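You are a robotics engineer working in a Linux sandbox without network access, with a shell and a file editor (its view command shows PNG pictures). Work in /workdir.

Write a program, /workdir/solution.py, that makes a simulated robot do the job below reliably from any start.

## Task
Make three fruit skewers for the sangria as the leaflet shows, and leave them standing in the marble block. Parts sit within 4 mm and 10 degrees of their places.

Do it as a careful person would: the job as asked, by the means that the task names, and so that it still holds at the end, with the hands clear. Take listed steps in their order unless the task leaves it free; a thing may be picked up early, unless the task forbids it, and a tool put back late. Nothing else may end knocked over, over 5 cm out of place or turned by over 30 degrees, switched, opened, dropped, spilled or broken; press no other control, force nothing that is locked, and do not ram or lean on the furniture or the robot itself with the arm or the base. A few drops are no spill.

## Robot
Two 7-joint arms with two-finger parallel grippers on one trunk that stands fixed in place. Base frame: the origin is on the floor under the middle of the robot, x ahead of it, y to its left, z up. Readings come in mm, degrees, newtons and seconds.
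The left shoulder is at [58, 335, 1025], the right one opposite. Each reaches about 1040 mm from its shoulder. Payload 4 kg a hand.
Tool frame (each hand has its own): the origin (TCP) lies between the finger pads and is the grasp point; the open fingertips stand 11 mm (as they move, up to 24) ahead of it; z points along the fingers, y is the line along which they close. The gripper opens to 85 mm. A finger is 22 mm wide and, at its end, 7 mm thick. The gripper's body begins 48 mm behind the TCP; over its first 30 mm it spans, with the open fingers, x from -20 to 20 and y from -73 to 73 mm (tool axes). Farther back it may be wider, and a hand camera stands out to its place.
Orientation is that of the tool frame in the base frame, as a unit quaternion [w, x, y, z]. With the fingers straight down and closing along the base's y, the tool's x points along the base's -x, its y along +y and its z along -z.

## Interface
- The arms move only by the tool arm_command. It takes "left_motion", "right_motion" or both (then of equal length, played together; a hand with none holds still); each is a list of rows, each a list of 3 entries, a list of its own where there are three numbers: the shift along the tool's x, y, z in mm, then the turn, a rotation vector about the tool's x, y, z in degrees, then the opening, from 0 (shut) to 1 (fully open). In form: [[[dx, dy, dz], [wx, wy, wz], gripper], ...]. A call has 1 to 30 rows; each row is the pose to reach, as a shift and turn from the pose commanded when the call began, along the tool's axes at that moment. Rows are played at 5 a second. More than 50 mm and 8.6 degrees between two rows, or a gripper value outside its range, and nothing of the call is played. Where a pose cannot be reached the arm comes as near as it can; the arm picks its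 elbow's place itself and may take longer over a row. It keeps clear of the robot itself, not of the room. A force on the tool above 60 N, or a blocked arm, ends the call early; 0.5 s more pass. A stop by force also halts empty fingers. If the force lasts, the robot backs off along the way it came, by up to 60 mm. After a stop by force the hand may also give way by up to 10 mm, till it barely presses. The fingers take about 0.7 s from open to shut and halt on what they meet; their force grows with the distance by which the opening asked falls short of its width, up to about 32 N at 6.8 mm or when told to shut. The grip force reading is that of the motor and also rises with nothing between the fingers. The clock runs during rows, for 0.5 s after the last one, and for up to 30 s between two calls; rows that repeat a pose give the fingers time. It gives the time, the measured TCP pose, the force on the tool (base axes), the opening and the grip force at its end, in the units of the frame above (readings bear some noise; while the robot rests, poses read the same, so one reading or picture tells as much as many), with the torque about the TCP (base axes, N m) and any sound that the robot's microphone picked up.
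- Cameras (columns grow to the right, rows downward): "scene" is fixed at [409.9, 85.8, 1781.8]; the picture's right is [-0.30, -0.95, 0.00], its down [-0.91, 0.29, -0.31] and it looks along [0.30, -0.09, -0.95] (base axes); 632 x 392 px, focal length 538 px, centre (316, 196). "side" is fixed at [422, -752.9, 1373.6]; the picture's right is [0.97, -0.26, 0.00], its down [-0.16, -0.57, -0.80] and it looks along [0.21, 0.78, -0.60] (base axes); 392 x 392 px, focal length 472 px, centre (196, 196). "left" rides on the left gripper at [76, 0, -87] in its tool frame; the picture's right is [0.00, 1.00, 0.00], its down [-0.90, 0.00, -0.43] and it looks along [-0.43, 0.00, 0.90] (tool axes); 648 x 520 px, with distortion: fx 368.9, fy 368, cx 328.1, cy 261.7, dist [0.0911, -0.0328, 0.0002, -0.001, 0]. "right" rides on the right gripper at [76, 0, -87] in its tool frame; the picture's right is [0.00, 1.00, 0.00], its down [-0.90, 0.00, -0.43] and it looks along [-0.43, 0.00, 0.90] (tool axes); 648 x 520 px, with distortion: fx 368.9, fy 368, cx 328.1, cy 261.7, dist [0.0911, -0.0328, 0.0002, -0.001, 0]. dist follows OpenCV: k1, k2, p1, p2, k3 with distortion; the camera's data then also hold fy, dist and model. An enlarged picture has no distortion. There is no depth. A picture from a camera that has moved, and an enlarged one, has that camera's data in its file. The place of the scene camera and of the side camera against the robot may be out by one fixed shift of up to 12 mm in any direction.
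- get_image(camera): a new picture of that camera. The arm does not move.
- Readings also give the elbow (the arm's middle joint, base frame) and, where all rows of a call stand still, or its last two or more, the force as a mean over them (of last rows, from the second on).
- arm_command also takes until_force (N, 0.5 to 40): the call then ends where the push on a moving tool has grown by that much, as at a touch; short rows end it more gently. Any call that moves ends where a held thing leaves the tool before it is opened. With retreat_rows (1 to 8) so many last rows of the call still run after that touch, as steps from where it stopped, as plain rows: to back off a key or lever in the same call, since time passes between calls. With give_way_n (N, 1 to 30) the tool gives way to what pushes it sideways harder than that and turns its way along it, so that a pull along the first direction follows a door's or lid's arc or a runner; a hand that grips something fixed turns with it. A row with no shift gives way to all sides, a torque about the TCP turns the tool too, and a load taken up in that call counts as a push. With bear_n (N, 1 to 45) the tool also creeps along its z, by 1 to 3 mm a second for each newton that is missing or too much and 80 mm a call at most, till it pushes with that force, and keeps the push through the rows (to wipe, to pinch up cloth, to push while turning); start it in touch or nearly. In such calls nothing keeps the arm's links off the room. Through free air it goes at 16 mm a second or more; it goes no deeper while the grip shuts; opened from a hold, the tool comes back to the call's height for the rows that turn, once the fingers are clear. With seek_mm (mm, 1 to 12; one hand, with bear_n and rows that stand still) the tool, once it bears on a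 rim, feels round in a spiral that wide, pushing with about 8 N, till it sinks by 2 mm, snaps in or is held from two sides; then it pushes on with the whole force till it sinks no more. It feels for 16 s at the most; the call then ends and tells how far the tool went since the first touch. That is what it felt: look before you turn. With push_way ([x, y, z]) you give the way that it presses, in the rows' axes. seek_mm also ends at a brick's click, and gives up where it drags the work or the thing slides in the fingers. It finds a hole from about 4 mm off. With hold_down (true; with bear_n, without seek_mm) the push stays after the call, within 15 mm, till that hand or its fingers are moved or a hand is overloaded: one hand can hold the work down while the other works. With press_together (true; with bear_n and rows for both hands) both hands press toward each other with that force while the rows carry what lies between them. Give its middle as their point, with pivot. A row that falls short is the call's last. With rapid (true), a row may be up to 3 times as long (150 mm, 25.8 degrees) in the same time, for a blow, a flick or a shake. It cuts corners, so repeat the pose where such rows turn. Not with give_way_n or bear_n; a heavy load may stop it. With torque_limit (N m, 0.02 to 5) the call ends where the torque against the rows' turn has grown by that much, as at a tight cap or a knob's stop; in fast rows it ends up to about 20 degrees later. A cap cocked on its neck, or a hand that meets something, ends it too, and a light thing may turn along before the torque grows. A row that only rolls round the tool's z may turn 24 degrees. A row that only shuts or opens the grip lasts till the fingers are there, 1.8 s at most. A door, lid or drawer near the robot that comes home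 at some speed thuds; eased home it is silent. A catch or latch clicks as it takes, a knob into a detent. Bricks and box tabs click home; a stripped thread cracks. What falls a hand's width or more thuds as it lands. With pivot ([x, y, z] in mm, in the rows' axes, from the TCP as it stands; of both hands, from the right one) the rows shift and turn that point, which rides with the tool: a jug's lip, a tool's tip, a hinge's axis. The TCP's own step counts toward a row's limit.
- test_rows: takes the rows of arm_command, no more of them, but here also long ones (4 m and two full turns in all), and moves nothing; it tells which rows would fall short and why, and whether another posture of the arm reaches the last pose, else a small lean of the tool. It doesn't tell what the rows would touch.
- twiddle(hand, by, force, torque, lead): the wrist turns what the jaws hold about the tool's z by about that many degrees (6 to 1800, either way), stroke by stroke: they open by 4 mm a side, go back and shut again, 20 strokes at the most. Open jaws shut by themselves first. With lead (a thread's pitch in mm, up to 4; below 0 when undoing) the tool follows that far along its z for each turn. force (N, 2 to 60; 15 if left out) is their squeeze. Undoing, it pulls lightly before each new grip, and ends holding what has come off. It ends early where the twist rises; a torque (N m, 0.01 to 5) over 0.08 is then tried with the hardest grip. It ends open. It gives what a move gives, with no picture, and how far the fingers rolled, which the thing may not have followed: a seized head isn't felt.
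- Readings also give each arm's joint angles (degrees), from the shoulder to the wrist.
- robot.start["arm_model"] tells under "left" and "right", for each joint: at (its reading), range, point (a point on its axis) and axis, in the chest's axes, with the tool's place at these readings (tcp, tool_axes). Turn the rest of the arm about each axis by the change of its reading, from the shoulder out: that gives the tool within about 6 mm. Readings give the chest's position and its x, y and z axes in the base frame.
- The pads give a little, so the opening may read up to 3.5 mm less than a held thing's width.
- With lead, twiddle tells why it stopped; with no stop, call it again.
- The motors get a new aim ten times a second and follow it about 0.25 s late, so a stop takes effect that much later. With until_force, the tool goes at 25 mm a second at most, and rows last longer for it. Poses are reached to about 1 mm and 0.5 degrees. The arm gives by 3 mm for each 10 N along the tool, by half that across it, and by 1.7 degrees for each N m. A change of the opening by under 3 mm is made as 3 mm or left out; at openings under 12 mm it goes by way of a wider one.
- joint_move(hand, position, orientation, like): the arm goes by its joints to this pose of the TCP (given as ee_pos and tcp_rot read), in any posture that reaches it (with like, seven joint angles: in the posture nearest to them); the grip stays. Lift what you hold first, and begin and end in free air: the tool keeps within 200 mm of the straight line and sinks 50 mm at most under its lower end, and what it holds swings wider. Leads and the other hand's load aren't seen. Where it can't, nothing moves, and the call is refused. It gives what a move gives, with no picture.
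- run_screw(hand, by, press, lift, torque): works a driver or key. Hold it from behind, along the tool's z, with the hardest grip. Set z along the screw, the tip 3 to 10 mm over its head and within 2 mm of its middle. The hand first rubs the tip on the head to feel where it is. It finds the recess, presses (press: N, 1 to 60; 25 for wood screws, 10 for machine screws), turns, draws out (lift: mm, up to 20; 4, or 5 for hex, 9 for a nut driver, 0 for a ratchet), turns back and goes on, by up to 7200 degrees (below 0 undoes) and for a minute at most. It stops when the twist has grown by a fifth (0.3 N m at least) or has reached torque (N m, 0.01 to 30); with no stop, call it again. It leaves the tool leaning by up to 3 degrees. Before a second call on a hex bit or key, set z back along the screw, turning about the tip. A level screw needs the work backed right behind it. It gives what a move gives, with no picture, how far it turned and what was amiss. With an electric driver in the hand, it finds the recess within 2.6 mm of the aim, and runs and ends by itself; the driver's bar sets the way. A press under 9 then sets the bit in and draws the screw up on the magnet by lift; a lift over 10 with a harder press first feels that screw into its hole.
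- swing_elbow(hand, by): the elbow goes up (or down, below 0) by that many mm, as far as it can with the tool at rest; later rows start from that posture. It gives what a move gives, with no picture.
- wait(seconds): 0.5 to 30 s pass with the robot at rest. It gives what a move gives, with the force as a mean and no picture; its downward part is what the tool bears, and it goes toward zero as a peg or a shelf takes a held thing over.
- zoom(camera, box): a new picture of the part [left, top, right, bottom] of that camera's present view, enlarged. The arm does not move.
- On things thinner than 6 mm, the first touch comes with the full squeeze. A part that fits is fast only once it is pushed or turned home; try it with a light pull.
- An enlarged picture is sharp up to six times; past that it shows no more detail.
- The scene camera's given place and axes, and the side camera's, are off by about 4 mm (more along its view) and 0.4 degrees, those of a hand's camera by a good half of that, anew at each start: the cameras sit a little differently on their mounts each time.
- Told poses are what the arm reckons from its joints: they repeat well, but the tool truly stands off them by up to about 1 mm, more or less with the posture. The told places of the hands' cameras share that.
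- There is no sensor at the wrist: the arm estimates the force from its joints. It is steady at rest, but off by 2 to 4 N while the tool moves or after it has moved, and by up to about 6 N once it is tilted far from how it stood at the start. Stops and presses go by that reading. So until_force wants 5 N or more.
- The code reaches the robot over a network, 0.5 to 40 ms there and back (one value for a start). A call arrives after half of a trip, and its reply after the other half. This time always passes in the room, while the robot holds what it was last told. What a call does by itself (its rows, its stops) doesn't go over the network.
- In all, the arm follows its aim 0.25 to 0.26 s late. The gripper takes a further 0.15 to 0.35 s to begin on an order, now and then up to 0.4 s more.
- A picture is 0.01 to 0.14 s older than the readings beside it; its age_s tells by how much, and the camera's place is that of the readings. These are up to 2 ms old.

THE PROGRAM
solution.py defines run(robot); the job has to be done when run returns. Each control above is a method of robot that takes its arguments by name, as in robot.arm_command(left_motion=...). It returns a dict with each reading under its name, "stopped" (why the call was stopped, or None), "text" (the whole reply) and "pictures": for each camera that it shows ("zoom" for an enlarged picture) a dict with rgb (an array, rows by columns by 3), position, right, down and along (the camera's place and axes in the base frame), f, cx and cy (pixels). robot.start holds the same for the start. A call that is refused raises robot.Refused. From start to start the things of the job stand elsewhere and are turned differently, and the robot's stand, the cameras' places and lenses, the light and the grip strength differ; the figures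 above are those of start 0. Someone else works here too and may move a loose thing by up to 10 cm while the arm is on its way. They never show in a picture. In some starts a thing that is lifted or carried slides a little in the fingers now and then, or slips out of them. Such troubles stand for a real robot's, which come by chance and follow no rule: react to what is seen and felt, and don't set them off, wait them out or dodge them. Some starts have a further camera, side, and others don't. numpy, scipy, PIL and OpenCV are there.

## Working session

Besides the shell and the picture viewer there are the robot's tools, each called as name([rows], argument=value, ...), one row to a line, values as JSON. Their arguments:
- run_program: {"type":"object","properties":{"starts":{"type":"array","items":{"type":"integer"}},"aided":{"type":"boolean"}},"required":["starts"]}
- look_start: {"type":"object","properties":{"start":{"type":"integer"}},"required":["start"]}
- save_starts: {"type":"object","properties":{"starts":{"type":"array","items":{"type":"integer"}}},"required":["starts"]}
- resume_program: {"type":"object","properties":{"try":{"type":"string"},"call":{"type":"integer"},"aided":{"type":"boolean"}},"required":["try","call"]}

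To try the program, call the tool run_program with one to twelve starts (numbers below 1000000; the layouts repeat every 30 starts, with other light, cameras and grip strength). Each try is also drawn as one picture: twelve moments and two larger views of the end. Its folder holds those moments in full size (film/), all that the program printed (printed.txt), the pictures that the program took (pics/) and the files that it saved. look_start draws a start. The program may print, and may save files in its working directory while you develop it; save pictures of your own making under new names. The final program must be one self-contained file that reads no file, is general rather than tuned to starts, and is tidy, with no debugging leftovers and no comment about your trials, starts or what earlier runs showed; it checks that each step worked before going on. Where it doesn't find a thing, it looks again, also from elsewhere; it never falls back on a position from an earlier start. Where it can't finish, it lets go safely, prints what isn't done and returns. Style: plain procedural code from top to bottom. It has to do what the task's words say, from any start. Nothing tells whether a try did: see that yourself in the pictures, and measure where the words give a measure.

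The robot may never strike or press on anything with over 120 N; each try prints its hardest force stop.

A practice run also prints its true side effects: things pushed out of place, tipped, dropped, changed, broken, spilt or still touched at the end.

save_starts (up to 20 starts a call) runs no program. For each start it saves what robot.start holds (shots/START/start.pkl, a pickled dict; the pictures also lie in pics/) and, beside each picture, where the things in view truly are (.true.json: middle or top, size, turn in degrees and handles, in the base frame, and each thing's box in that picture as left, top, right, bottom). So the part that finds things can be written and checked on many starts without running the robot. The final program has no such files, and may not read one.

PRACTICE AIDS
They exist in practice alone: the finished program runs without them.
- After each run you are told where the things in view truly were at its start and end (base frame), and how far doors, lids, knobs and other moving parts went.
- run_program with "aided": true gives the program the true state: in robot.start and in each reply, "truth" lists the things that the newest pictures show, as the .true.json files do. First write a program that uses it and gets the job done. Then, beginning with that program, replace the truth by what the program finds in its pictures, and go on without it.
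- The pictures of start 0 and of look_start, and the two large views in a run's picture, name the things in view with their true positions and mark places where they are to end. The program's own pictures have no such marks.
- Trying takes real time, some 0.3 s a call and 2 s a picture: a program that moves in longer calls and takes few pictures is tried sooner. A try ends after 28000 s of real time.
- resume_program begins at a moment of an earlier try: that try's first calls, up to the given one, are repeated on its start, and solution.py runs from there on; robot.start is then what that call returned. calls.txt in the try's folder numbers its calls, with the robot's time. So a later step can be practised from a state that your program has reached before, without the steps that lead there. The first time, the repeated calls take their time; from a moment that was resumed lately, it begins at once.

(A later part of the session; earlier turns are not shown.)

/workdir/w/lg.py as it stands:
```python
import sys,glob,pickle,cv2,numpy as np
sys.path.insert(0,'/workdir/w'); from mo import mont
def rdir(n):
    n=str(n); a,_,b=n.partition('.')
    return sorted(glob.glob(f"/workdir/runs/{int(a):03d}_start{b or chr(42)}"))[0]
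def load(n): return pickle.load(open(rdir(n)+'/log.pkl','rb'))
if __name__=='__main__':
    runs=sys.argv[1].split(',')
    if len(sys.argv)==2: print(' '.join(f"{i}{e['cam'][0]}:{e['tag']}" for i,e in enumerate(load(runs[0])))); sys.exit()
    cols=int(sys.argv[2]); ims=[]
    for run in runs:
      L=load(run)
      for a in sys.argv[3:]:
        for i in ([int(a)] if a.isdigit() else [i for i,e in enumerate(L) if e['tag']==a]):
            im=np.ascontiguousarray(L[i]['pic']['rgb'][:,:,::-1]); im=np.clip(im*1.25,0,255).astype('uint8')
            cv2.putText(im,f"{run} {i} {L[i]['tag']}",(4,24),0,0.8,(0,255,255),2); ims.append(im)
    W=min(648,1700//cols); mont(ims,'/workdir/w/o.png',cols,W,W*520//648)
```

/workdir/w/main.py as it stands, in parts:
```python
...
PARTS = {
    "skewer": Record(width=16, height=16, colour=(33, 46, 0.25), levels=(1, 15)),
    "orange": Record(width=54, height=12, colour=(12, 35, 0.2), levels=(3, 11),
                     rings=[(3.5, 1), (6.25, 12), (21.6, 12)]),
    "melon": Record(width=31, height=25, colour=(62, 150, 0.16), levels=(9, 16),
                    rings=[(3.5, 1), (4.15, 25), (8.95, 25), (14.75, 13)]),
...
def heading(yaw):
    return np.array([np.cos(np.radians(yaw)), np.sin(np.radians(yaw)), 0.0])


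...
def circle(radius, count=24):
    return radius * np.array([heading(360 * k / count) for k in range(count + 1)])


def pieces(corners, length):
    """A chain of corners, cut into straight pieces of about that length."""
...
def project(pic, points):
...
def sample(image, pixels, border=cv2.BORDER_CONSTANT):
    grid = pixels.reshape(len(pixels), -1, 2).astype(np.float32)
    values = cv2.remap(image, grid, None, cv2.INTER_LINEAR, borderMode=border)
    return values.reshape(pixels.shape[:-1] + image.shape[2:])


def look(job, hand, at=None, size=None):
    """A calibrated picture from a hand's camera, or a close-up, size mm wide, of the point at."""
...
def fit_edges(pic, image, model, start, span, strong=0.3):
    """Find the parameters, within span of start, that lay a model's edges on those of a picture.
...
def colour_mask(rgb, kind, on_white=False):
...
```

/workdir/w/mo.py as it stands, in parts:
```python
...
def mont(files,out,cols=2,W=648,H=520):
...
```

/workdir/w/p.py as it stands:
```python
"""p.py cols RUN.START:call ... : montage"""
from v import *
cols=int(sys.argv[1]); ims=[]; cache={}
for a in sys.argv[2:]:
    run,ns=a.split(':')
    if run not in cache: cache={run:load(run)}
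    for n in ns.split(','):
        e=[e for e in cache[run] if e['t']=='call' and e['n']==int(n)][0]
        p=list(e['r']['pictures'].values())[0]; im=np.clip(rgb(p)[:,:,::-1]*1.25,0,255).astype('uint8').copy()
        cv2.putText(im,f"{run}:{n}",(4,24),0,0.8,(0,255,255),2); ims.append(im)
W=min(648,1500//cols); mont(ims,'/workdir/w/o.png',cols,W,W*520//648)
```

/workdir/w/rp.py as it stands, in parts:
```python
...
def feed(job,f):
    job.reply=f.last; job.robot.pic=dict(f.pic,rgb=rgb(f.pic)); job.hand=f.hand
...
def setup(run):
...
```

```bash
cd /workdir/w; cat jj.py; timeout 100 python3 v.py 16.5 36 100 | grep -v fit_edges | cut -c1-230
```

```text
from v import *
np.set_printoptions(precision=0)
L=load(sys.argv[1]); a=int(sys.argv[2]); b=int(sys.argv[3]); prev=None
for e in L:
    if e['t']=='call' and e['name'] in('arm_command','joint_move') and a<=e['n']<=b:
        h='left' if 'left_motion' in e['kw'] or e['kw'].get('hand')=='left' else 'right'
        st='/'.join(s for s in e['stack'] if s not in('g','command','add_part','call','move'))
        t,R=tp(e['r'],h); q=np.array(e['r'][h+'_joint angles'])
        if prev is None or np.abs(q-prev).max()>12: print(e['n'],h[0],st,t,yt(R),q); prev=q
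36 64s _run/stand_skewer/let_go/move r 4 [700.   80.3 840.3] [-6.7 68. ] op 30.1 F [ 0.1  1.2 -0.7] 
37 65s _run/in_place/travel/move r 3 [666.6  84.7 857.9] [-6.4 55. ] op 30.1 F [-1.   1.6  0.8] 
38 _run/in_place/look get_image right
    38 in_place < add_part (skewer, 0) -> True  
39 68s _run/park/travel/move r 12 [ 558.8 -329.8 1000.2] [39.9 20.2] op 30.1 F [-0.5 -1.5  0.6] 
40 72s _run/park r 0 [ 559.7 -329.3 1000.2] [40.1 20.1] op 30.1 F [-0.5 -0.2  0.3] 
    40 choose_grasp < reach_for (skewer) -> {thing:{kind:skewer, at:[625. -32. 740.], yaw:88.50}, hand:left, angles:[ 88.5 -22. ], position:[625.6 -10.1 767.2], opening:30}  
41 76s _run/pick/reach_for/travel/move l 21 [626.3  -9.9 821.8] [ 88.6 -22.1] op 30.4 F [0.7 0.  0.8] 
42 _run/pick/reach_for/look get_image left
    42 scan < reach_for (left) -> None  
    42 choose_grasp < reach_for (skewer) -> {thing:{kind:skewer, at:[624. -33. 740.], yaw:88.50}, hand:left, angles:[ 88.5 -22. ], position:[624.6 -11.1 767.2], opening:30}  
43 78s _run/pick/reach_for/move l 2 [624.3 -11.1 810.2] [ 88.6 -22.1] op 30.4 F [-0.6  0.6  1. ] 
44 81s _run/pick/reach_for/lower/move l 8 [624.9 -10.7 774.7] [ 88.1 -21.9] op 30.4 F [2.3 0.9 1.4] 
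    44 lower < reach_for (left, [624.6 -11.1 775.2]) -> 774.70  
45 83s _run/pick/reach_for/lower/move l 11 [625.5 -11.2 765.3] [ 88.5 -21.8] op 30.4 F [0.7 1.7 1.7] stopped in row 10 (left hand): the force on the 
    45 lower < reach_for (left, [624.6 -11.1 753.2], 771.19) -> 765.30  
46 84s _run/pick/reach_for/move l 2 [624.4 -10.9 766.7] [ 88.5 -21.9] op 30.4 F [0.2 1.1 2.5] 
47 _run/pick/reach_for/look get_image left
    47 scan < reach_for (left) -> None  
    47 reach_for < pick (skewer) -> {thing:{kind:skewer, at:[624. -33. 740.], yaw:88.50}, hand:left, angles:[ 88.5 -22. ], position:[624.6 -11.1 766.5], opening:30, ground:739.27}  
48 86s _run/pick/set_opening l 2 [624.4 -10.8 766.6] [ 88.4 -22.4] op 16.0 F [-0.1  1.9  0.2] 
49 88s _run/pick/move l 3 [623.8 -10.9 808.1] [ 88.4 -21.8] op 16.0 F [1.1 2.4 0.6] 
    49 pick < add_part (skewer) -> None (skewer, [-40.9   0.   37.7]) 
50 92s _run/stand_skewer/travel/move l 20 [612.5  50.  857.3] [-6.5 68.4] op 0.0 F [ 0.8 -1.4  2.1] stopped in row 20 (left hand): the held thing le
51 93s _run/recover/recover/move l 1 [612.6  50.  859.7] [-6.5 68.4] op 0.0 F [2.2 1.  1.1] 
52 94s _run/in_place/travel/move l 3 [657.7   5.3 857.4] [-6.6 54.9] op 0.0 F [0.5 0.2 0.7] 
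53 _run/in_place/look get_image left
    53 in_place < add_part (skewer, 1) -> False  
54 99s _run/survey/park/travel/move l 10 [560.8 330.4 998.4] [-40.1  20.3] op 0.0 F [1.3 0.2 1.1] 
55 104s _run/survey/park l 0 [ 560.   330.  1000.4] [-40.3  19.9] op 0.0 F [0.3 0.5 0.7] 
56 105s _run/survey/set_opening l 2 [ 560.   330.  1000.3] [-40.3  19.9] op 85.1 F [0.3 0.5 0.7] 
57 108s _run/survey/travel/move l 8 [ 630.6  274.9 1000.7] [ 0.2 25.5] op 85.1 F [0.  0.8 0.8] 
58 _run/survey/look get_image left
59 110s _run/survey/travel/move l 9 [639.7   0.2 958.4] [ 0.1 25.5] op 85.1 F [ 1.2 -0.5  2.3] 
60 _run/survey/look get_image left
    60 fit_block < find_block () -> {top:[761.2  -6.9 776.5], yaw:-6.63}  
61 113s _run/survey/park/travel/move l 9 [ 560.1  330.8 1001.3] [-39.9  20.2] op 85.1 F [0.5 0.7 0.3] 
62 115s _run/survey/set_opening r 2 [ 560.5 -329.8  999.9] [40.1 20.1] op 85.1 F [ 0.2 -0.7  0.3] 
63 117s _run/survey/travel/move r 8 [ 630.2 -274.3 1000.4] [ 0.1 25.7] op 85.1 F [-1.1 -2.   0. ] 
64 _run/survey/look get_image right
65 119s _run/survey/travel/move r 9 [639.9  -0.6 959.8] [ 0.1 25.5] op 85.1 F [-1.1 -0.1  0.1] 
66 _run/survey/look get_image right
    66 fit_block < find_block () -> {top:[762.2  -4.7 778.5], yaw:-6.45}  
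    66 scan < survey (left) -> None  
    66 scan < survey (right) -> None  
    66 scan < survey (left) -> None  
    66 scan < survey (right) -> None  
67 127s _run/park/travel/move r 9 [ 559.  -329.8  999.2] [39.7 20.2] op 85.1 F [-0.1 -2.2  0.3] 
    67 choose_grasp < reach_for (skewer) -> {thing:{kind:skewer, at:[559.  73. 740.], yaw:284.50}, hand:right, angles:[-75.5 -22. ], position:[564.5  51.8 767.2], opening:30}  
68 131s _run/pick/reach_for/travel/move r 19 [563.1  51.4 821.7] [-75.2 -22. ] op 30.1 F [-1.7 -2.6  1.1] 
69 _run/pick/reach_for/look get_image right
    69 scan < reach_for (right) -> None  
    69 choose_grasp < reach_for (skewer) -> {thing:{kind:skewer, at:[560.  73. 740.], yaw:283.50}, hand:right, angles:[-76.5 -22. ], position:[565.1  51.7 767.2], opening:30}  
70 133s _run/pick/reach_for/move r 2 [564.6  51.5 809.4] [-76.6 -22. ] op 30.1 F [-0.3 -2.5  1. ] 
71 135s _run/pick/reach_for/lower/move r 7 [566.4  51.9 774.4] [-76.6 -22. ] op 30.1 F [-1.2 -0.2  1.4] 
    71 lower < reach_for (right, [565.1  51.7 775.2]) -> 774.40  
72 137s _run/pick/reach_for/lower/move r 11 [565.7  51.3 766.9] [-76.7 -22. ] op 30.1 F [-1.8 -1.2  2.2] stopped in row 9 (right hand): the force on the 
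    72 lower < reach_for (right, [565.1  51.7 753.2], 771.19) -> 766.90  
73 138s _run/pick/reach_for/move r 2 [564.8  52.2 767.7] [-76.1 -22. ] op 30.1 F [-1.7 -0.7  0.4] 
74 _run/pick/reach_for/look get_image right
    74 scan < reach_for (right) -> None  
    74 reach_for < pick (skewer) -> {thing:{kind:skewer, at:[560.  74. 740.], yaw:283.00}, hand:right, angles:[-76.5 -22. ], position:[565.1  51.7 768.1], opening:30, ground:740.87}  
75 141s _run/pick/set_opening r 2 [564.8  52.1 767.7] [-76.1 -22. ] op 16.0 F [-1.4 -1.1  0.3] 
76 142s _run/pick/move r 3 [564.5  52.4 809.8] [-76.6 -22. ] op 16.0 F [-0.5 -0.5 -0.3] 
    76 pick < add_part (skewer) -> None (skewer, [-41.6  -0.   37.1]) 
77 146s _run/stand_skewer/travel/move r 18 [605.2 -26.6 858.5] [-6.5 67.8] op 16.0 F [0.4 1.6 0.9] 
78 _run/stand_skewer/look get_image right
    78 fit_block < stand_skewer () -> {top:[763.9  -5.6 778.5], yaw:-6.57}  
79 148s _run/stand_skewer/move r 4 [686.1   3.2 859. ] [-6.5 67.7] op 16.0 F [-2.1  1.7  1.9] 
80 149s _run/stand_skewer/move r 5 [744.6  -3.6 855.6] [-6.7 68.3] op 16.0 F [-0.8  0.6  0.5] 
81 _run/stand_skewer/aim_at_socket/look zoom right
    81 fit_handle < aim_at_socket ([763.5  -6.  803.3], -6.57, (4, 2, 20)) -> [765.4  -6.2 801.4]  
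    81 aim_at_socket < stand_skewer ([763.9  -5.6 778.5], -6.57) -> [763.9  -5.6 778.5] (skewer, [-42.6  -0.1  39.5]) 
82 150s _run/stand_skewer/lower/move r 3 [743.3  -3.3 841.8] [-6.7 67.8] op 16.0 F [-0.9  0.9  2. ] 
    82 lower < stand_skewer (right, [743.3  -3.3 841.8]) -> 841.80 (skewer, [-42.6  -0.1  39.5]) 
83 _run/stand_skewer/handle_is_in/look zoom right
    83 fit_handle < handle_is_in ([763.7  -5.7 779.4], -6.57, (0.10, 2, 16)) -> [763.6  -5.7 788.1]  
    83 handle_is_in < stand_skewer ([763.9  -5.6 778.5], -6.57) -> False (skewer, [-42.6  -0.1  39.5]) 
84 _run/stand_skewer/aim_at_socket/look zoom right
    84 fit_handle < aim_at_socket ([763.7  -5.7 787.4], -6.57, (4, 2, 20)) -> [762.9  -5.7 789. ]  
    84 aim_at_socket < stand_skewer ([763.9  -5.6 778.5], -6.57) -> [762.6  -5.1 778.5] (skewer, [-41.5   0.   38.2]) 
85 152s _run/stand_skewer/lower/move r 3 [742.5  -2.9 835.3] [-6.8 67.8] op 16.0 F [-0.8  2.1  2.6] 
    85 lower < stand_skewer (right, [742.8  -2.8 835.3]) -> 835.30 (skewer, [-41.5   0.   38.2]) 
86 156s _run/stand_skewer/lower/move r 19 [743.   -3.2 810.5] [-6.7 68.4] op 16.0 F [-1.2  0.1  3.2] stopped in row 18 (right hand): the force on the
    86 lower < stand_skewer (right, [742.8  -2.8 799.3], 815.30) -> 810.50 (skewer, [-41.5   0.   38.2]) 
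    86 handle_is_in < stand_skewer ([762.6  -5.1 778.5], -6.57) -> True (skewer, [-41.5   0.   38.2]) 
87 156s _run/stand_skewer/let_go/move r 1 [743.5  -3.2 810.8] [-6.3 67.8] op 16.0 F [-1.2 -1.5  2.5] 
88 158s _run/stand_skewer/let_go/set_opening r 2 [743.5  -2.6 810.7] [-6.3 67.8] op 30.1 F [-1.3 -0.3  1.7] 
89 159s _run/stand_skewer/let_go/move r 4 [691.9   2.2 841.3] [-6.5 68.2] op 30.1 F [-1.1  0.2  0.1] 
90 160s _run/in_place/travel/move r 3 [657.6   7.1 858. ] [-6.5 54.9] op 30.1 F [-1.6  0.9  0.6] 
91 _run/in_place/look get_image right
    91 in_place < add_part (skewer, 1) -> True  
92 164s _run/park/travel/move r 10 [ 560.8 -328.7 1000.1] [39.8 19.9] op 30.1 F [-2.  -1.1  0.8] 
93 169s _run/park r 0 [ 559.8 -330.4 1000.1] [40.2 19.9] op 30.1 F [1.1 0.  1.2] 
    93 choose_grasp < reach_for (skewer) -> {thing:{kind:skewer, at:[685.  32. 740.], yaw:338.50}, hand:left, angles:[-21.5 -10. ], position:[702.   25.3 766.3], opening:30}  
94 172s _run/pick/reach_for/travel/move l 9 [682.6  65.4 913.4] [-24.   -5.9] op 29.6 F [ 0.  -0.5  0.8] 
95 172s _run/recover/recover/move l 1 [682.1  65.6 912.9] [-24.   -5.9] op 29.6 F [ 0.5 -0.4  2.3] 
96 176s _run/in_place/travel/move l 10 [648.3 -72.1 856.8] [-6.7 54.8] op 29.6 F [1.  0.1 1.9] 
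97 _run/in_place/look get_image left
    97 in_place < add_part (skewer, 2) -> False  
98 179s _run/survey/park/travel/move l 11 [558.6 329.6 999.9] [-39.9  20. ] op 29.6 F [-0.3  0.7  1.7] 
99 182s _run/survey/park l 0 [ 559.7  329.6 1000.1] [-40.3  19.9] op 29.6 F [0.2 1.2 0. ] 
100 184s _run/survey/set_opening l 2 [ 559.8  329.6 1000. ] [-40.1  19.9] op 84.8 F [0.4 1.1 0.6] 
```

```bash
cd /workdir/w; timeout 100 python3 p.py 2 16.5:53,60,64,97; cp o.png o1.png; cat > mk.py <<'E'
"""marks of a drop run: (run, kind, truth, [pics])"""
from rp import *
def marks(run):
    L=load(run); job,F=setup(run); byn={f.n:f for f in F}; out=[]; cur=None
    for e in L:
        if e['t']=='mark': cur=Record(run=run,kind=e['kind'],truth=e['truth'],pics=[],fr=[]); out.append(cur)
        elif e['t']=='call' and cur is not None:
            if e['name']=='zoom' and e['stack'][-2:]==['_run','look']:
                f=byn[e['n']]; feed(job,f); cur.pics.append(M.look(job,f.hand,np.array(cur.truth['centre']),64)); cur.fr.append(f)
    return out
if __name__=='__main__':
    A=[m for s in (0,3,5,6,7) for m in marks(f'16.{s}')]
    for m in A:
        for p in m.pics: p.pop('log')
        m.fr=None
    pickle.dump(A,open('marks.pkl','wb'))
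    for i,m in enumerate(A): print(i,m.run,m.kind,m.truth['centre'],m.truth['tilt'],m.truth['size'],len(m.pics))
E
timeout 500 python3 mk.py
```

```text
0 16.0 melon [644.0, 143.0, 755.0] 71 [29.0, 31.0, 25.0] 5
1 16.0 strawberry [636.0, 49.0, 755.0] 0 [32.0, 34.0, 31.0] 5
2 16.0 melon [652.0, 5.0, 752.0] 0 [29.0, 31.0, 25.0] 5
3 16.0 strawberry [669.0, 71.0, 755.0] 0 [32.0, 34.0, 31.0] 5
4 16.0 melon [572.0, 60.0, 752.0] 0 [29.0, 31.0, 25.0] 5
5 16.0 strawberry [692.0, -8.0, 754.0] 108 [32.0, 34.0, 31.0] 5
6 16.3 melon [595.0, 86.0, 755.0] 71 [29.0, 31.0, 25.0] 5
7 16.3 strawberry [669.0, -25.0, 755.0] 0 [32.0, 34.0, 31.0] 5
8 16.5 strawberry [650.0, -3.0, 755.0] 0 [32.0, 34.0, 31.0] 5
9 16.5 melon [615.0, -9.0, 752.0] 0 [29.0, 31.0, 25.0] 5
10 16.5 melon [590.0, 79.0, 755.0] 71 [29.0, 31.0, 25.0] 5
11 16.6 melon [711.0, 93.0, 755.0] 84 [29.0, 31.0, 25.0] 4
12 16.6 strawberry [694.0, 64.0, 754.0] 108 [32.0, 34.0, 31.0] 5
13 16.6 melon [664.0, -102.0, 752.0] 0 [29.0, 31.0, 25.0] 5
14 16.6 strawberry [650.0, 59.0, 754.0] 108 [32.0, 34.0, 31.0] 5
15 16.6 melon [700.0, -16.0, 752.0] 180 [29.0, 31.0, 25.0] 5
16 16.6 strawberry [647.0, 11.0, 754.0] 108 [32.0, 34.0, 31.0] 5
17 16.7 melon [655.0, 135.0, 752.0] 0 [29.0, 31.0, 25.0] 5
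18 16.7 melon [675.0, -35.0, 752.0] 180 [29.0, 31.0, 25.0] 5
19 16.7 strawberry [658.0, 31.0, 755.0] 0 [32.0, 34.0, 31.0] 5
20 16.7 strawberry [625.0, -7.0, 755.0] 0 [32.0, 34.0, 31.0] 5
21 16.7 melon [681.0, -47.0, 752.0] 180 [29.0, 31.0, 25.0] 5
22 16.7 melon [669.0, -21.0, 755.0] 109 [29.0, 31.0, 25.0] 5
23 16.7 strawberry [658.0, 36.0, 755.0] 0 [32.0, 34.0, 31.0] 5
24 16.7 strawberry [738.0, -155.0, 754.0] 112 [32.0, 34.0, 31.0] 5
```

View /workdir/w/o1.png

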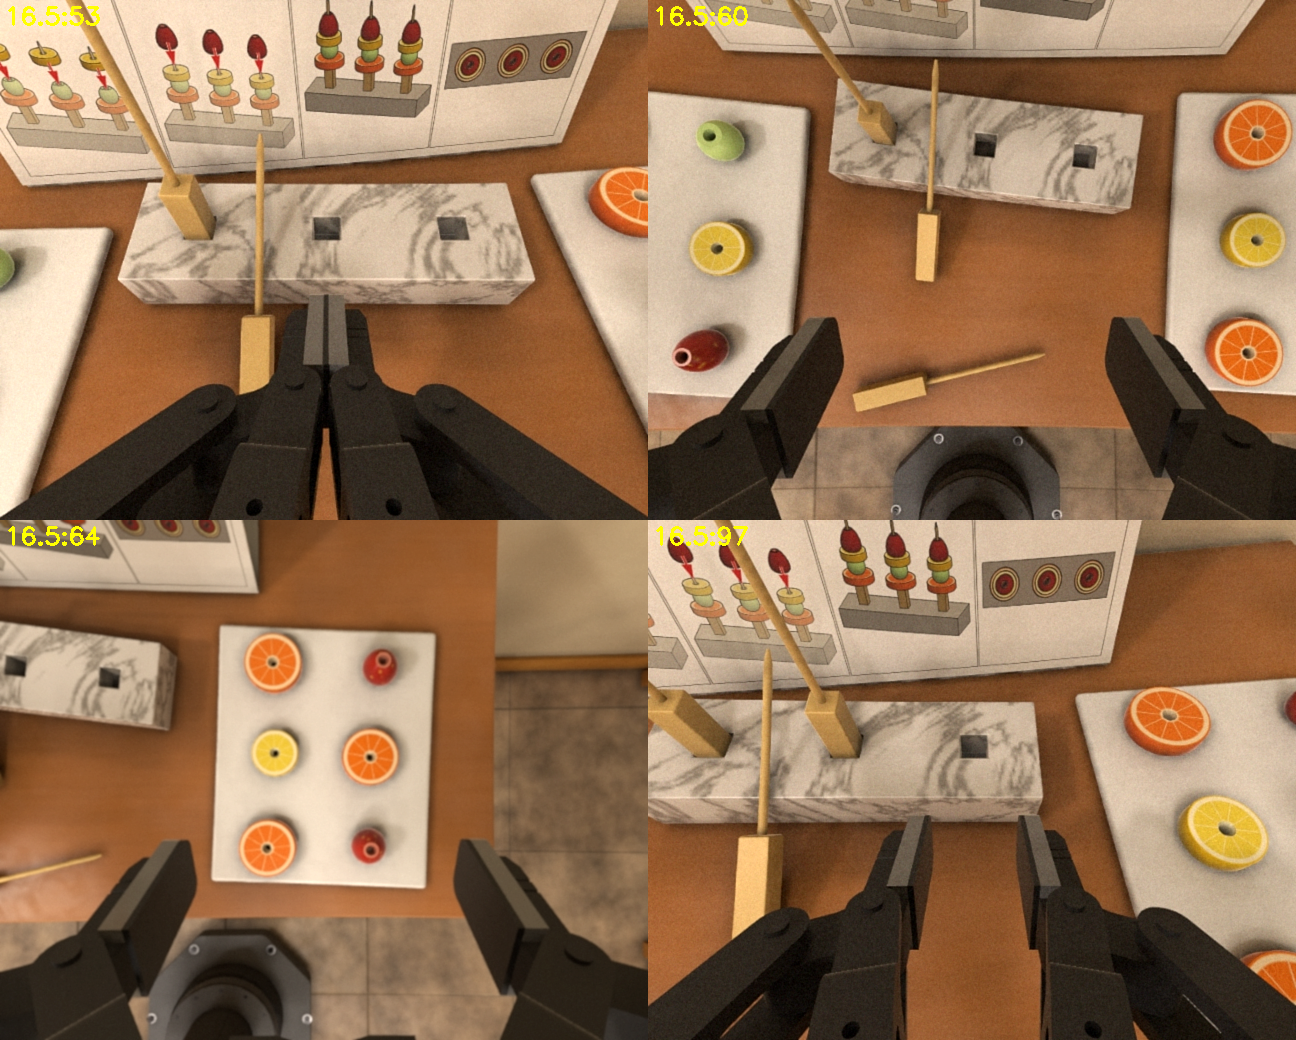

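```bash
cd /workdir/w; timeout 100 python3 - <<'E'
from lg import *
A=pickle.load(open('marks.pkl','rb')); ims=[]
for i in (0,2,15,22,5,24):
    m=A[i]
    for p in m.pics:
        im=np.clip(p['rgb'][:,:,::-1]*1.25,0,255).astype('uint8').copy(); cv2.putText(im,f"{i} {m.truth['tilt']}",(4,44),0,1.6,(0,255,255),3); ims.append(im)
mont(ims,'o.png',5,300,240)
E
```

```text
(no output)
```

View /workdir/w/o.png

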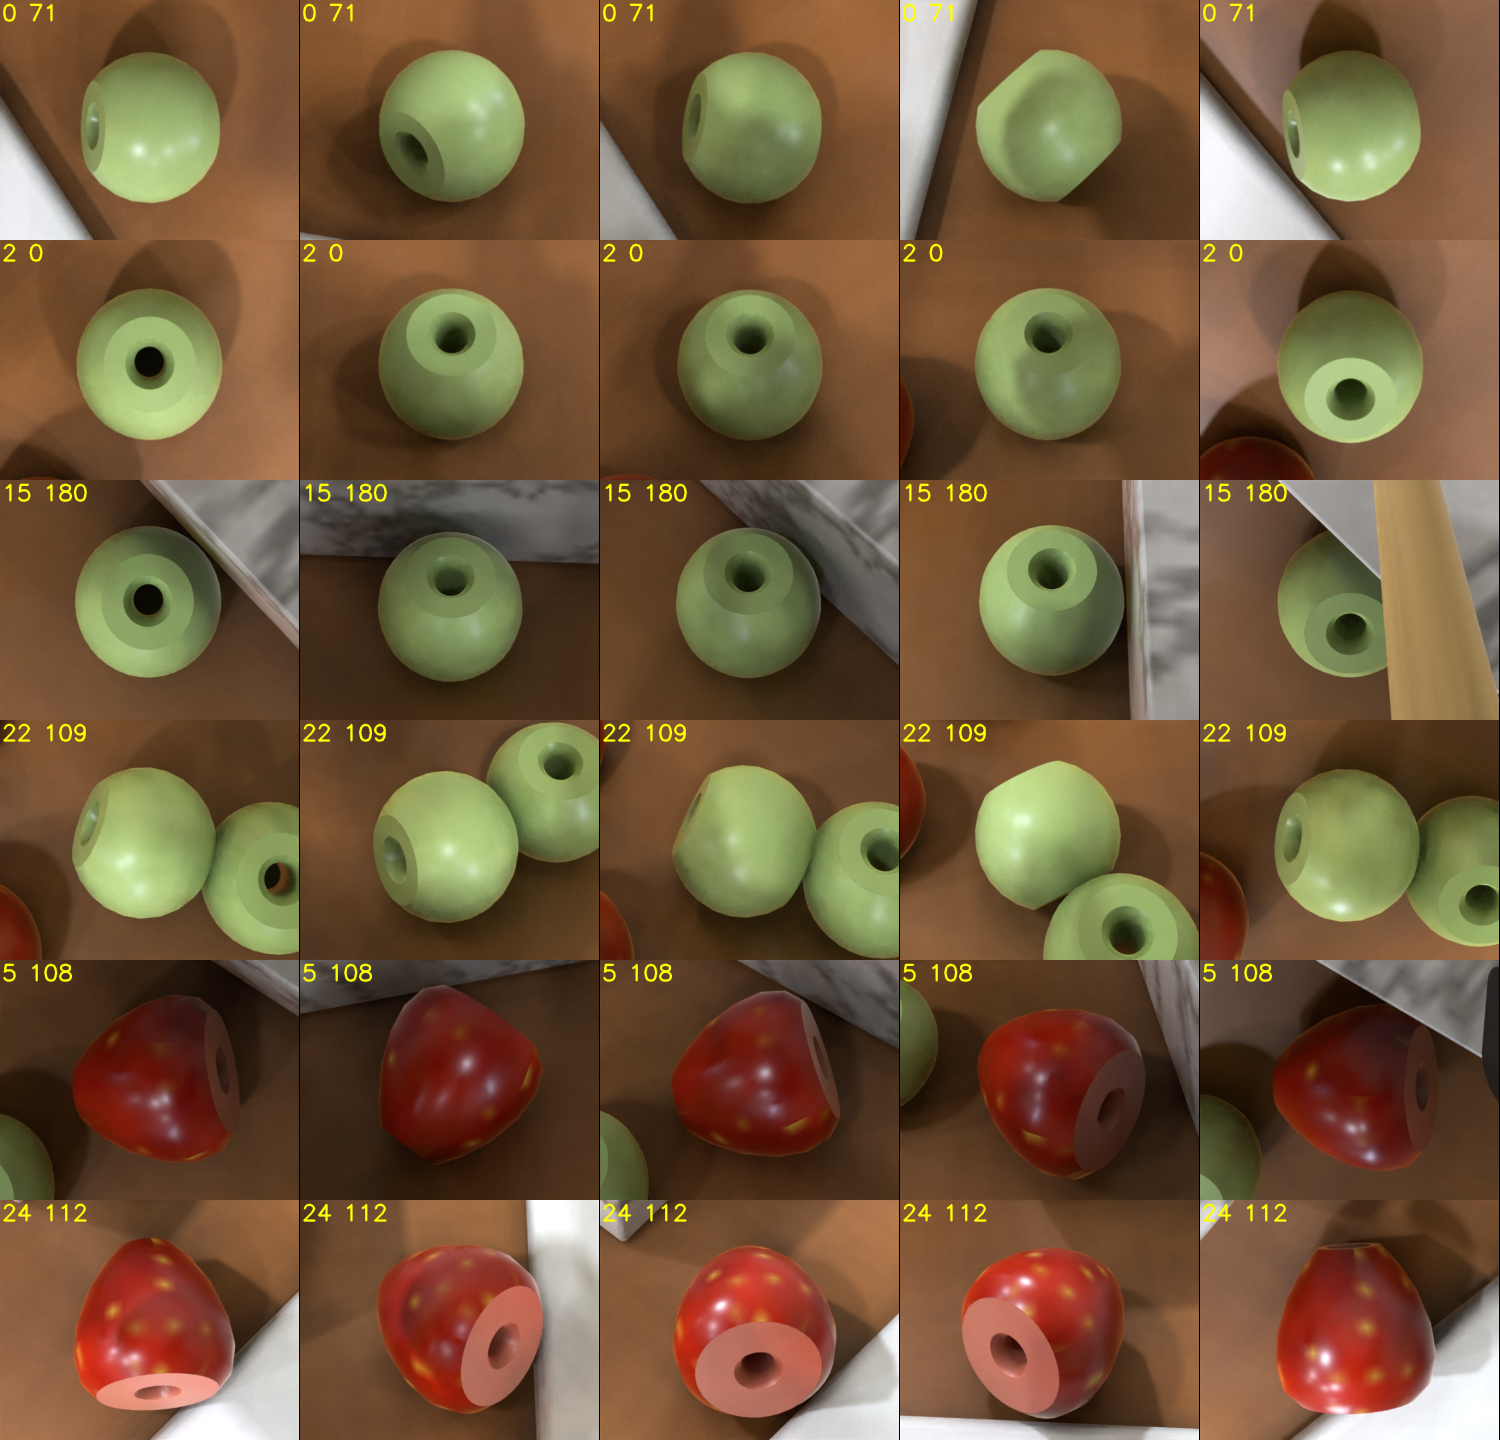

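```bash
cd /workdir/w; timeout 100 python3 jj.py 16.3 172 191; timeout 100 python3 jj.py 16.8 112 129;  timeout 100 python3 jj.py 16.5 408 416; timeout 100 python3 - <<'E'
from v import *
for run,ns in (('16.3',(190,191)),('16.8',(128,129))):
    L=load(run)
    for e in L:
        if e['t']=='call' and e['n'] in ns: print(e['r']['text'][:500].split('left_ee_pos')[0], e['r']['left_joint angles'], e['r']['right_joint angles'])
print([ (j['range']) for j in L[0]['r']['arm_model']['left']['joints']] if 'joints' in L[0]['r']['arm_model']['left'] else L[0]['r']['arm_model']['left'])
E
```

```text
173 r _run/travel [666. -56. 818.] [85. 68.] [  0.  68.   4.  74.  99. -73. -40.]
175 r _run/travel [697.   0. 815.] [40. 10.] [  46.   70.   62.   50.  118.  -75. -142.]
177 r _run/park/travel [ 560. -331. 1001.] [40. 20.] [ 36.  32.  72.  97. 128. -73. -92.]
178 r _run/park [ 560. -330. 1000.] [40. 20.] [ -9.  19.   0.  96. -19.  54.  60.]
179 l _run/pick/reach_for/travel [600. 331. 830.] [-50.  40.] [-41.  47. -32. 107. -43.  22. 110.]
188 l _run/travel [650.  35. 829.] [-94.  40.] [ -2.  61. -25.  67. -22.  53.  98.]
189 l _run [647.  34. 811.] [-94. -31.] [ 38.  86. -32.   2.  59. 109.  60.]
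112 r _run/survey/set_opening [ 560. -330. 1000.] [40. 20.] [ -9.  19.   1.  96. -19.  54.  59.]
113 r _run/survey/travel [ 630. -275. 1000.] [ 0. 25.] [18. 22. 16. 94. -6. 40. -1.]
115 r _run/survey/travel [639.   0. 959.] [ 0. 25.] [ 47.  39.  21.  73.   1.  48. -34.]
117 r _run/park/travel [ 559. -330. 1000.] [40. 20.] [-12.  19.  -2.  96. -18.  53.  59.]
118 l _run/pick/reach_for/travel [595. 231. 830.] [-50.  40.] [-33.  47. -38. 112. -48.   9. 106.]
122 l _run/pick/reach_for/lower [595. 229. 772.] [-50.  40.] [-37.  60. -45. 113. -43.  -2. 110.]
127 l _run/travel [653.  30. 830.] [-78.  40.] [ -2.  55. -23.  81. -33.  35.  94.]
128 l _run [652.  32. 812.] [-78. -19.] [ 34.  82.  28.   2. -13. 109.  48.]
408 r _run/pick/reach_for/lower [ 594. -320.  773.] [50. 40.] [-44.  57. -38. 109. -39.  11. 113.]
413 r _run/travel [636. -90. 828.] [75. 40.] [-10.  53. -27.  88. -32.  32.  97.]
414 r _run [636. -90. 812.] [ 75. -31.] [ 33.  84.  18.   4.   5. 114.  48.]
415 r _run/lower [634. -90. 779.] [ 75. -33.] [ 34.  88.  52.   1. -28. 115.  48.]
time: 349.7
 [37.9, 85.7, -32.4, 2.4, 59.1, 109.0, 60.1] [-9.3, 19.3, 0.4, 95.5, -19.3, 53.6, 59.8]
time: 351.5
 [38.2, 83.5, -31.7, 1.2, 59.0, 111.6, 62.0] [-9.3, 19.3, 0.4, 95.5, -19.3, 53.6, 59.8]
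time: 226.1
 [33.5, 82.5, 28.1, 2.3, -13.4, 108.7, 48.3] [-11.3, 19.1, -2.3, 95.8, -18.2, 52.9, 58.4]
time: 228.3
 [33.6, 80.8, 34.9, 1.7, -19.9, 110.7, 49.2] [-11.3, 19.1, -2.3, 95.8, -18.2, 52.9, 58.4]
{'at': [-2.96, 32.27, -40.18, 78.07, 20.65, 77.06, 142.61], 'range': [[-175.0, 175.0], [-126.0, 126.0], [-175.0, 175.0], [2.0, 145.0], [-175.0, 175.0], [-117.0, 117.0], [-175.0, 175.0]], 'point': [[60.0, 330.0, -128.4], [59.7, 335.4, 0.0], [171.6, 347.5, 177.9], [280.5, 348.3, 358.0], [438.6, 219.8, 313.4], [520.5, 157.0, 289.7], [520.3, 156.8, 122.2]], 'axis': [[0.0, 0.0, -1.0], [-0.0517, 0.9987, 0.0], [0.5332, 0.0276, 0.8456], [0.5054, 0.7912, -0.3445], [0.774, -0.5921, -0.2243], [0.6074, 0.7944, -0.0008], [-0.0008, -0.0004, -1.0]], 'slides': [False, False, False, False, False, False, False], 'tcp': [520.1, 156.7, -19.8], 'tool_axes': [[-1.0, 0.0002, 0.0008], [0.0002, 1.0, -0.0004], [-0.0008, -0.0004, -1.0]]}
```

```bash
cd /workdir/w; cat > sil.py <<'E'
from rp import *
from scipy.optimize import least_squares
np.set_printoptions(precision=1,suppress=True)
A=pickle.load(open('marks.pkl','rb'))
D=M.circle(1,48)[1:]
def widths(pic,kind,middle):
    offsets=np.moveaxis(np.mgrid[-26:26:0.25,-26:26:0.25,0:1],0,-1)[:,:,0]
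    mask=M.colour_mask(M.sample(pic['rgb'],M.project(pic,middle+offsets)),kind).astype(np.uint8)
    mask=cv2.morphologyEx(mask,cv2.MORPH_OPEN,np.ones((5,5),np.uint8))
    o=max(cv2.findContours(mask,cv2.RETR_EXTERNAL,cv2.CHAIN_APPROX_SIMPLE)[0],key=cv2.contourArea)[:,0]
    return (offsets[o[:,1],o[:,0]]@D.T).max(0),mask
def fit(w,prof,H,leans):
    r,z=np.array(prof).T; B=np.column_stack([D[:,:2],np.ones(48)]); out=[]
    for lean,yaw in [(0,0)]+[(l,y) for l in leans for y in range(0,360,5)]:
        al=D@M.heading(yaw)*np.sin(np.radians(lean))
        m=(np.sqrt(1-al**2+1e-9)[:,None]*r+al[:,None]*(z-H/2)).max(1)
        s,e=np.linalg.lstsq(B,w-m,rcond=None)[:2]; out.append((np.sqrt(e[0]/48),lean,yaw,s))
    return out
P={'melon':([(9.2,0),(13.6,5),(15.5,12.5),(13.6,20),(9.2,25)],25,[76]),'strawberry':([(12.5,0),(16,5),(16.7,10),(14.5,19),(10.5,27),(6.7,31)],31,[110])}
if __name__=='__main__':
  ims=[]
  for i,m in enumerate(A):
    c=np.array(m.truth['centre']); c[2]=754; pic=m.pics[0]; w,mask=widths(pic,m.kind,c+[2,-2,0]); ims.append(np.dstack([mask*255]*3))
    o=fit(w,*P[m.kind]); b=min(o[1:],key=lambda x:x[0])
    pic['log']=np.log(pic['rgb']+8)
    edges=np.concatenate([M.pieces(M.circle(r)+h*M.UP,99) for r,h in M.PARTS[m.kind].rings])
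    f,q=M.fit_edges(pic,pic['log'],lambda p:p+edges,np.array([c[0]+3,c[1]-3,740]),(8,8,3))
    print(i,m.kind,m.truth['tilt'],'upright %.2f'%o[0][0],o[0][3],'| side %.2f'%b[0],b[2],b[3],'| bore %.2f'%q,f-[c[0],c[1],740])
  mont(ims,'o.png',7,208,208)
E
timeout 300 python3 sil.py
```

```text
0 melon 71 upright 0.31 [-2.6  2.8 -0.6] | side 0.34 320 [-2.6  2.8 -0.3] | bore 0.24 [-0.7  0.8  3.6]
1 strawberry 0 upright 0.31 [-2.2  2.4 -1.4] | side 0.82 350 [-0.2  2.1 -2.1] | bore 0.91 [ 0.2 -0.1  2.8]
2 melon 0 upright 0.16 [-2.2  2.5 -0.9] | side 0.29 340 [-2.2  2.5 -0.6] | bore 0.66 [0.1 0.2 3.6]
3 strawberry 0 upright 0.28 [-2.9  2.3 -1.5] | side 0.89 215 [-4.5  1.1 -2.2] | bore 0.90 [-0.3 -0.2  2.3]
4 melon 0 upright 0.28 [-2.2  2.8 -0.9] | side 0.25 320 [-2.2  2.8 -0.6] | bore 0.67 [0.3 0.4 3.6]
5 strawberry 108 upright 1.48 [-0.4  1.5  0.1] | side 0.97 20 [ 1.5  2.1 -0.6] | bore 0.39 [  0.7 -10.5  -2.8]
6 melon 71 upright 0.69 [-3.3  2.8 -1. ] | side 0.53 290 [-3.3  2.8 -0.7] | bore 0.24 [-1.3 -0.5  3.6]
7 strawberry 0 upright 0.43 [-2.   2.6 -1.3] | side 0.68 10 [ 0.   2.9 -2. ] | bore 0.87 [0.1 0.2 1.2]
8 strawberry 0 upright 0.31 [-1.2  1.9 -1.3] | side 0.81 5 [ 0.8  2.1 -2.1] | bore 0.90 [ 1.1 -0.1  2.3]
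9 melon 0 upright 0.46 [-1.8  0.9 -1.1] | side 0.36 190 [-1.8  0.9 -0.9] | bore 0.67 [ 1.2 -0.9  3.6]
10 melon 71 upright 0.71 [-2.5  1.8 -0.9] | side 0.54 295 [-2.5  1.8 -0.7] | bore 0.24 [-0.5 -1.3  3.6]
11 melon 84 upright 0.56 [-2.   1.6 -0.7] | side 0.33 55 [-2.   1.6 -0.4] | bore 0.26 [ 7.  -9.7 -0.9]
12 strawberry 108 upright 1.42 [-1.4  0.4 -0.1] | side 0.83 140 [-3.   1.7 -0.8] | bore 0.38 [ 5.4  5.5 -3.1]
13 melon 0 upright 0.18 [-2.3  3.1 -0.7] | side 0.30 275 [-2.3  3.1 -0.5] | bore 0.67 [-0.1  1.3  3.6]
14 strawberry 108 upright 1.22 [-3.4  3.5  0.3] | side 0.41 310 [-2.2  1.9 -0.4] | bore 0.31 [ 4.2  5.4 -1.9]
15 melon 180 upright 0.16 [-2.1  2.7 -0.6] | side 0.29 275 [-2.1  2.7 -0.4] | bore 0.74 [-0.   0.8  3.6]
16 strawberry 108 upright 1.23 [-1.8  3.   0.2] | side 0.57 250 [-2.5  1.2 -0.5] | bore 0.41 [0.3 2.  0.4]
17 melon 0 upright 0.24 [-2.4  2.2 -0.8] | side 0.27 140 [-2.4  2.2 -0.5] | bore 0.68 [-0.1 -0.2  3.6]
18 melon 180 upright 0.18 [-2.   3.1 -0.6] | side 0.27 275 [-2.   3.1 -0.3] | bore 0.63 [-0.1  0.7  3.6]
19 strawberry 0 upright 0.26 [-1.   2.4 -1.4] | side 0.88 190 [-3.   2.1 -2.1] | bore 0.90 [ 1.4 -0.2  1.6]
20 strawberry 0 upright 0.20 [-1.6  3.4 -1.2] | side 0.92 190 [-3.6  3.1 -2. ] | bore 0.90 [0.6 1.3 1.2]
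21 melon 180 upright 2.67 [-6.5  9.   4. ] | side 2.47 215 [-6.5  9.   4.2] | bore 0.65 [0.  0.9 3.6]
22 melon 109 upright 2.76 [ 2.  -5.3  6. ] | side 2.51 205 [ 2.  -5.3  6.3] | bore 0.24 [0.1 1.9 3.6]
23 strawberry 0 upright 0.55 [-1.8  3.1 -1.5] | side 0.78 195 [-3.7  2.6 -2.3] | bore 0.91 [0.6 0.2 3.6]
24 strawberry 112 upright 1.12 [-2.8  1.   0.7] | side 0.36 45 [-1.4  2.4 -0.1] | bore 0.40 [-1.2 -1.6  3.6]
```

View /workdir/w/o.png

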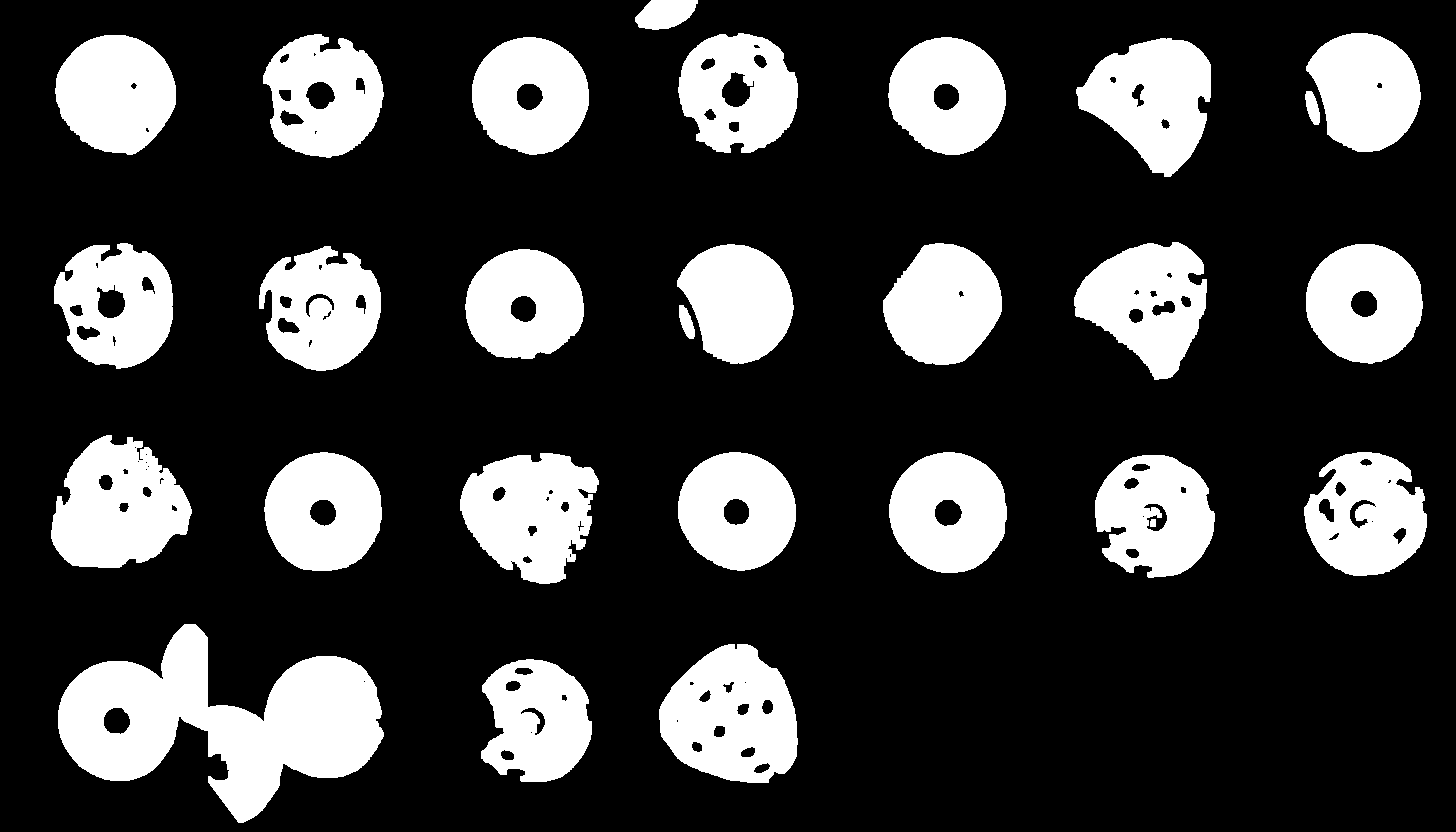

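```bash
cd /workdir/w; cat > sil.py <<'E'
from rp import *
from itertools import product
import time
np.set_printoptions(precision=1,suppress=True)
A=pickle.load(open('marks.pkl','rb'))
P={'melon':([(4.15,0),(8.95,0),(12.9,5),(14.75,12.5),(12.9,20),(8.95,25),(4.15,25)],25,(71,84)),
   'strawberry':([(4.7,0),(12.5,0),(15.3,4),(16.1,10),(13.7,20),(10.3,27),(6.7,31),(4.7,31)],31,(110,))}
def fit_lie(pic,kind,middle):
    prof,H,leans=P[kind]; fits=[]
    for lean,yaw in product(leans,range(0,360,10)):
        R=Rotation.from_euler('yz',[lean,yaw],degrees=True)
        rings=[middle+R.apply(M.circle(r,16)+(h-H/2)*M.UP) for r,h in prof]
        points=np.concatenate(rings)
        hull=points[cv2.convexHull(M.project(pic,points).astype(np.float32),returnPoints=False)[:,0]]
        edges=np.concatenate([M.pieces(line,99) for line in [[*hull,hull[0]]]+(rings[:2] if lean>90 else rings[-2:])])
        s,q=M.fit_edges(pic,pic['log'],lambda s:edges+[*s,0],(0,0),(6,6))
        fits.append((q,lean,yaw,s,edges))
    return sorted(fits,key=lambda f:-f[0])
if __name__=='__main__':
  ims=[]
  for i,m in enumerate(A):
    if m.truth['tilt'] in(0,180): continue
    c=np.array(m.truth['centre']); c[2]=755; pic=m.pics[0]; pic['log']=np.log(pic['rgb']+8); t=time.time()
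    f=fit_lie(pic,m.kind,c+[3,-3,0]); b=f[0]
    far=[x for x in f if 40<(x[2]-b[2])%360<320 and (m.kind!='melon' or not 140<(x[2]-b[2])%360<220)][0]
    print(i,m.kind,m.truth['tilt'],'best %.2f'%b[0],b[1:4],'other %.2f'%far[0],far[1:3],'%.1fs'%(time.time()-t))
    im=np.clip(pic['rgb'][:,:,::-1]*1.25,0,255).astype('uint8').copy()
    for e in M.project(pic,b[4]+[*b[3],0]): cv2.line(im,tuple(e[0].astype(int)),tuple(e[1].astype(int)),(255,255,0),1)
    ims.append(im)
  mont(ims,'o.png',4,375,300)
E
timeout 400 python3 sil.py
```

```text
0 melon 71 best 0.68 (71, 50, array([-3.4,  3.8])) other 0.58 (84, 140) 4.1s
5 strawberry 108 best 0.81 (110, 140, array([-2.2,  3.2])) other 0.52 (110, 30) 2.1s
6 melon 71 best 0.60 (71, 280, array([-2.7,  2.8])) other 0.51 (84, 20) 3.8s
10 melon 71 best 0.63 (71, 290, array([-3.2,  1.7])) other 0.49 (84, 170) 3.9s
11 melon 84 best 0.86 (84, 230, array([-2.4,  1.7])) other 0.76 (84, 350) 3.9s
12 strawberry 108 best 0.73 (110, 140, array([-3.2,  2.3])) other 0.56 (110, 30) 2.0s
14 strawberry 108 best 0.71 (110, 310, array([-2.9,  2.9])) other 0.55 (110, 180) 1.9s
16 strawberry 108 best 0.72 (110, 250, array([-3. ,  2.5])) other 0.57 (110, 10) 1.9s
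22 melon 109 best 0.62 (84, 300, array([-4.2,  1.6])) other 0.61 (84, 250) 3.6s
24 strawberry 112 best 0.69 (110, 40, array([-2.4,  3.5])) other 0.58 (110, 90) 1.9s
```

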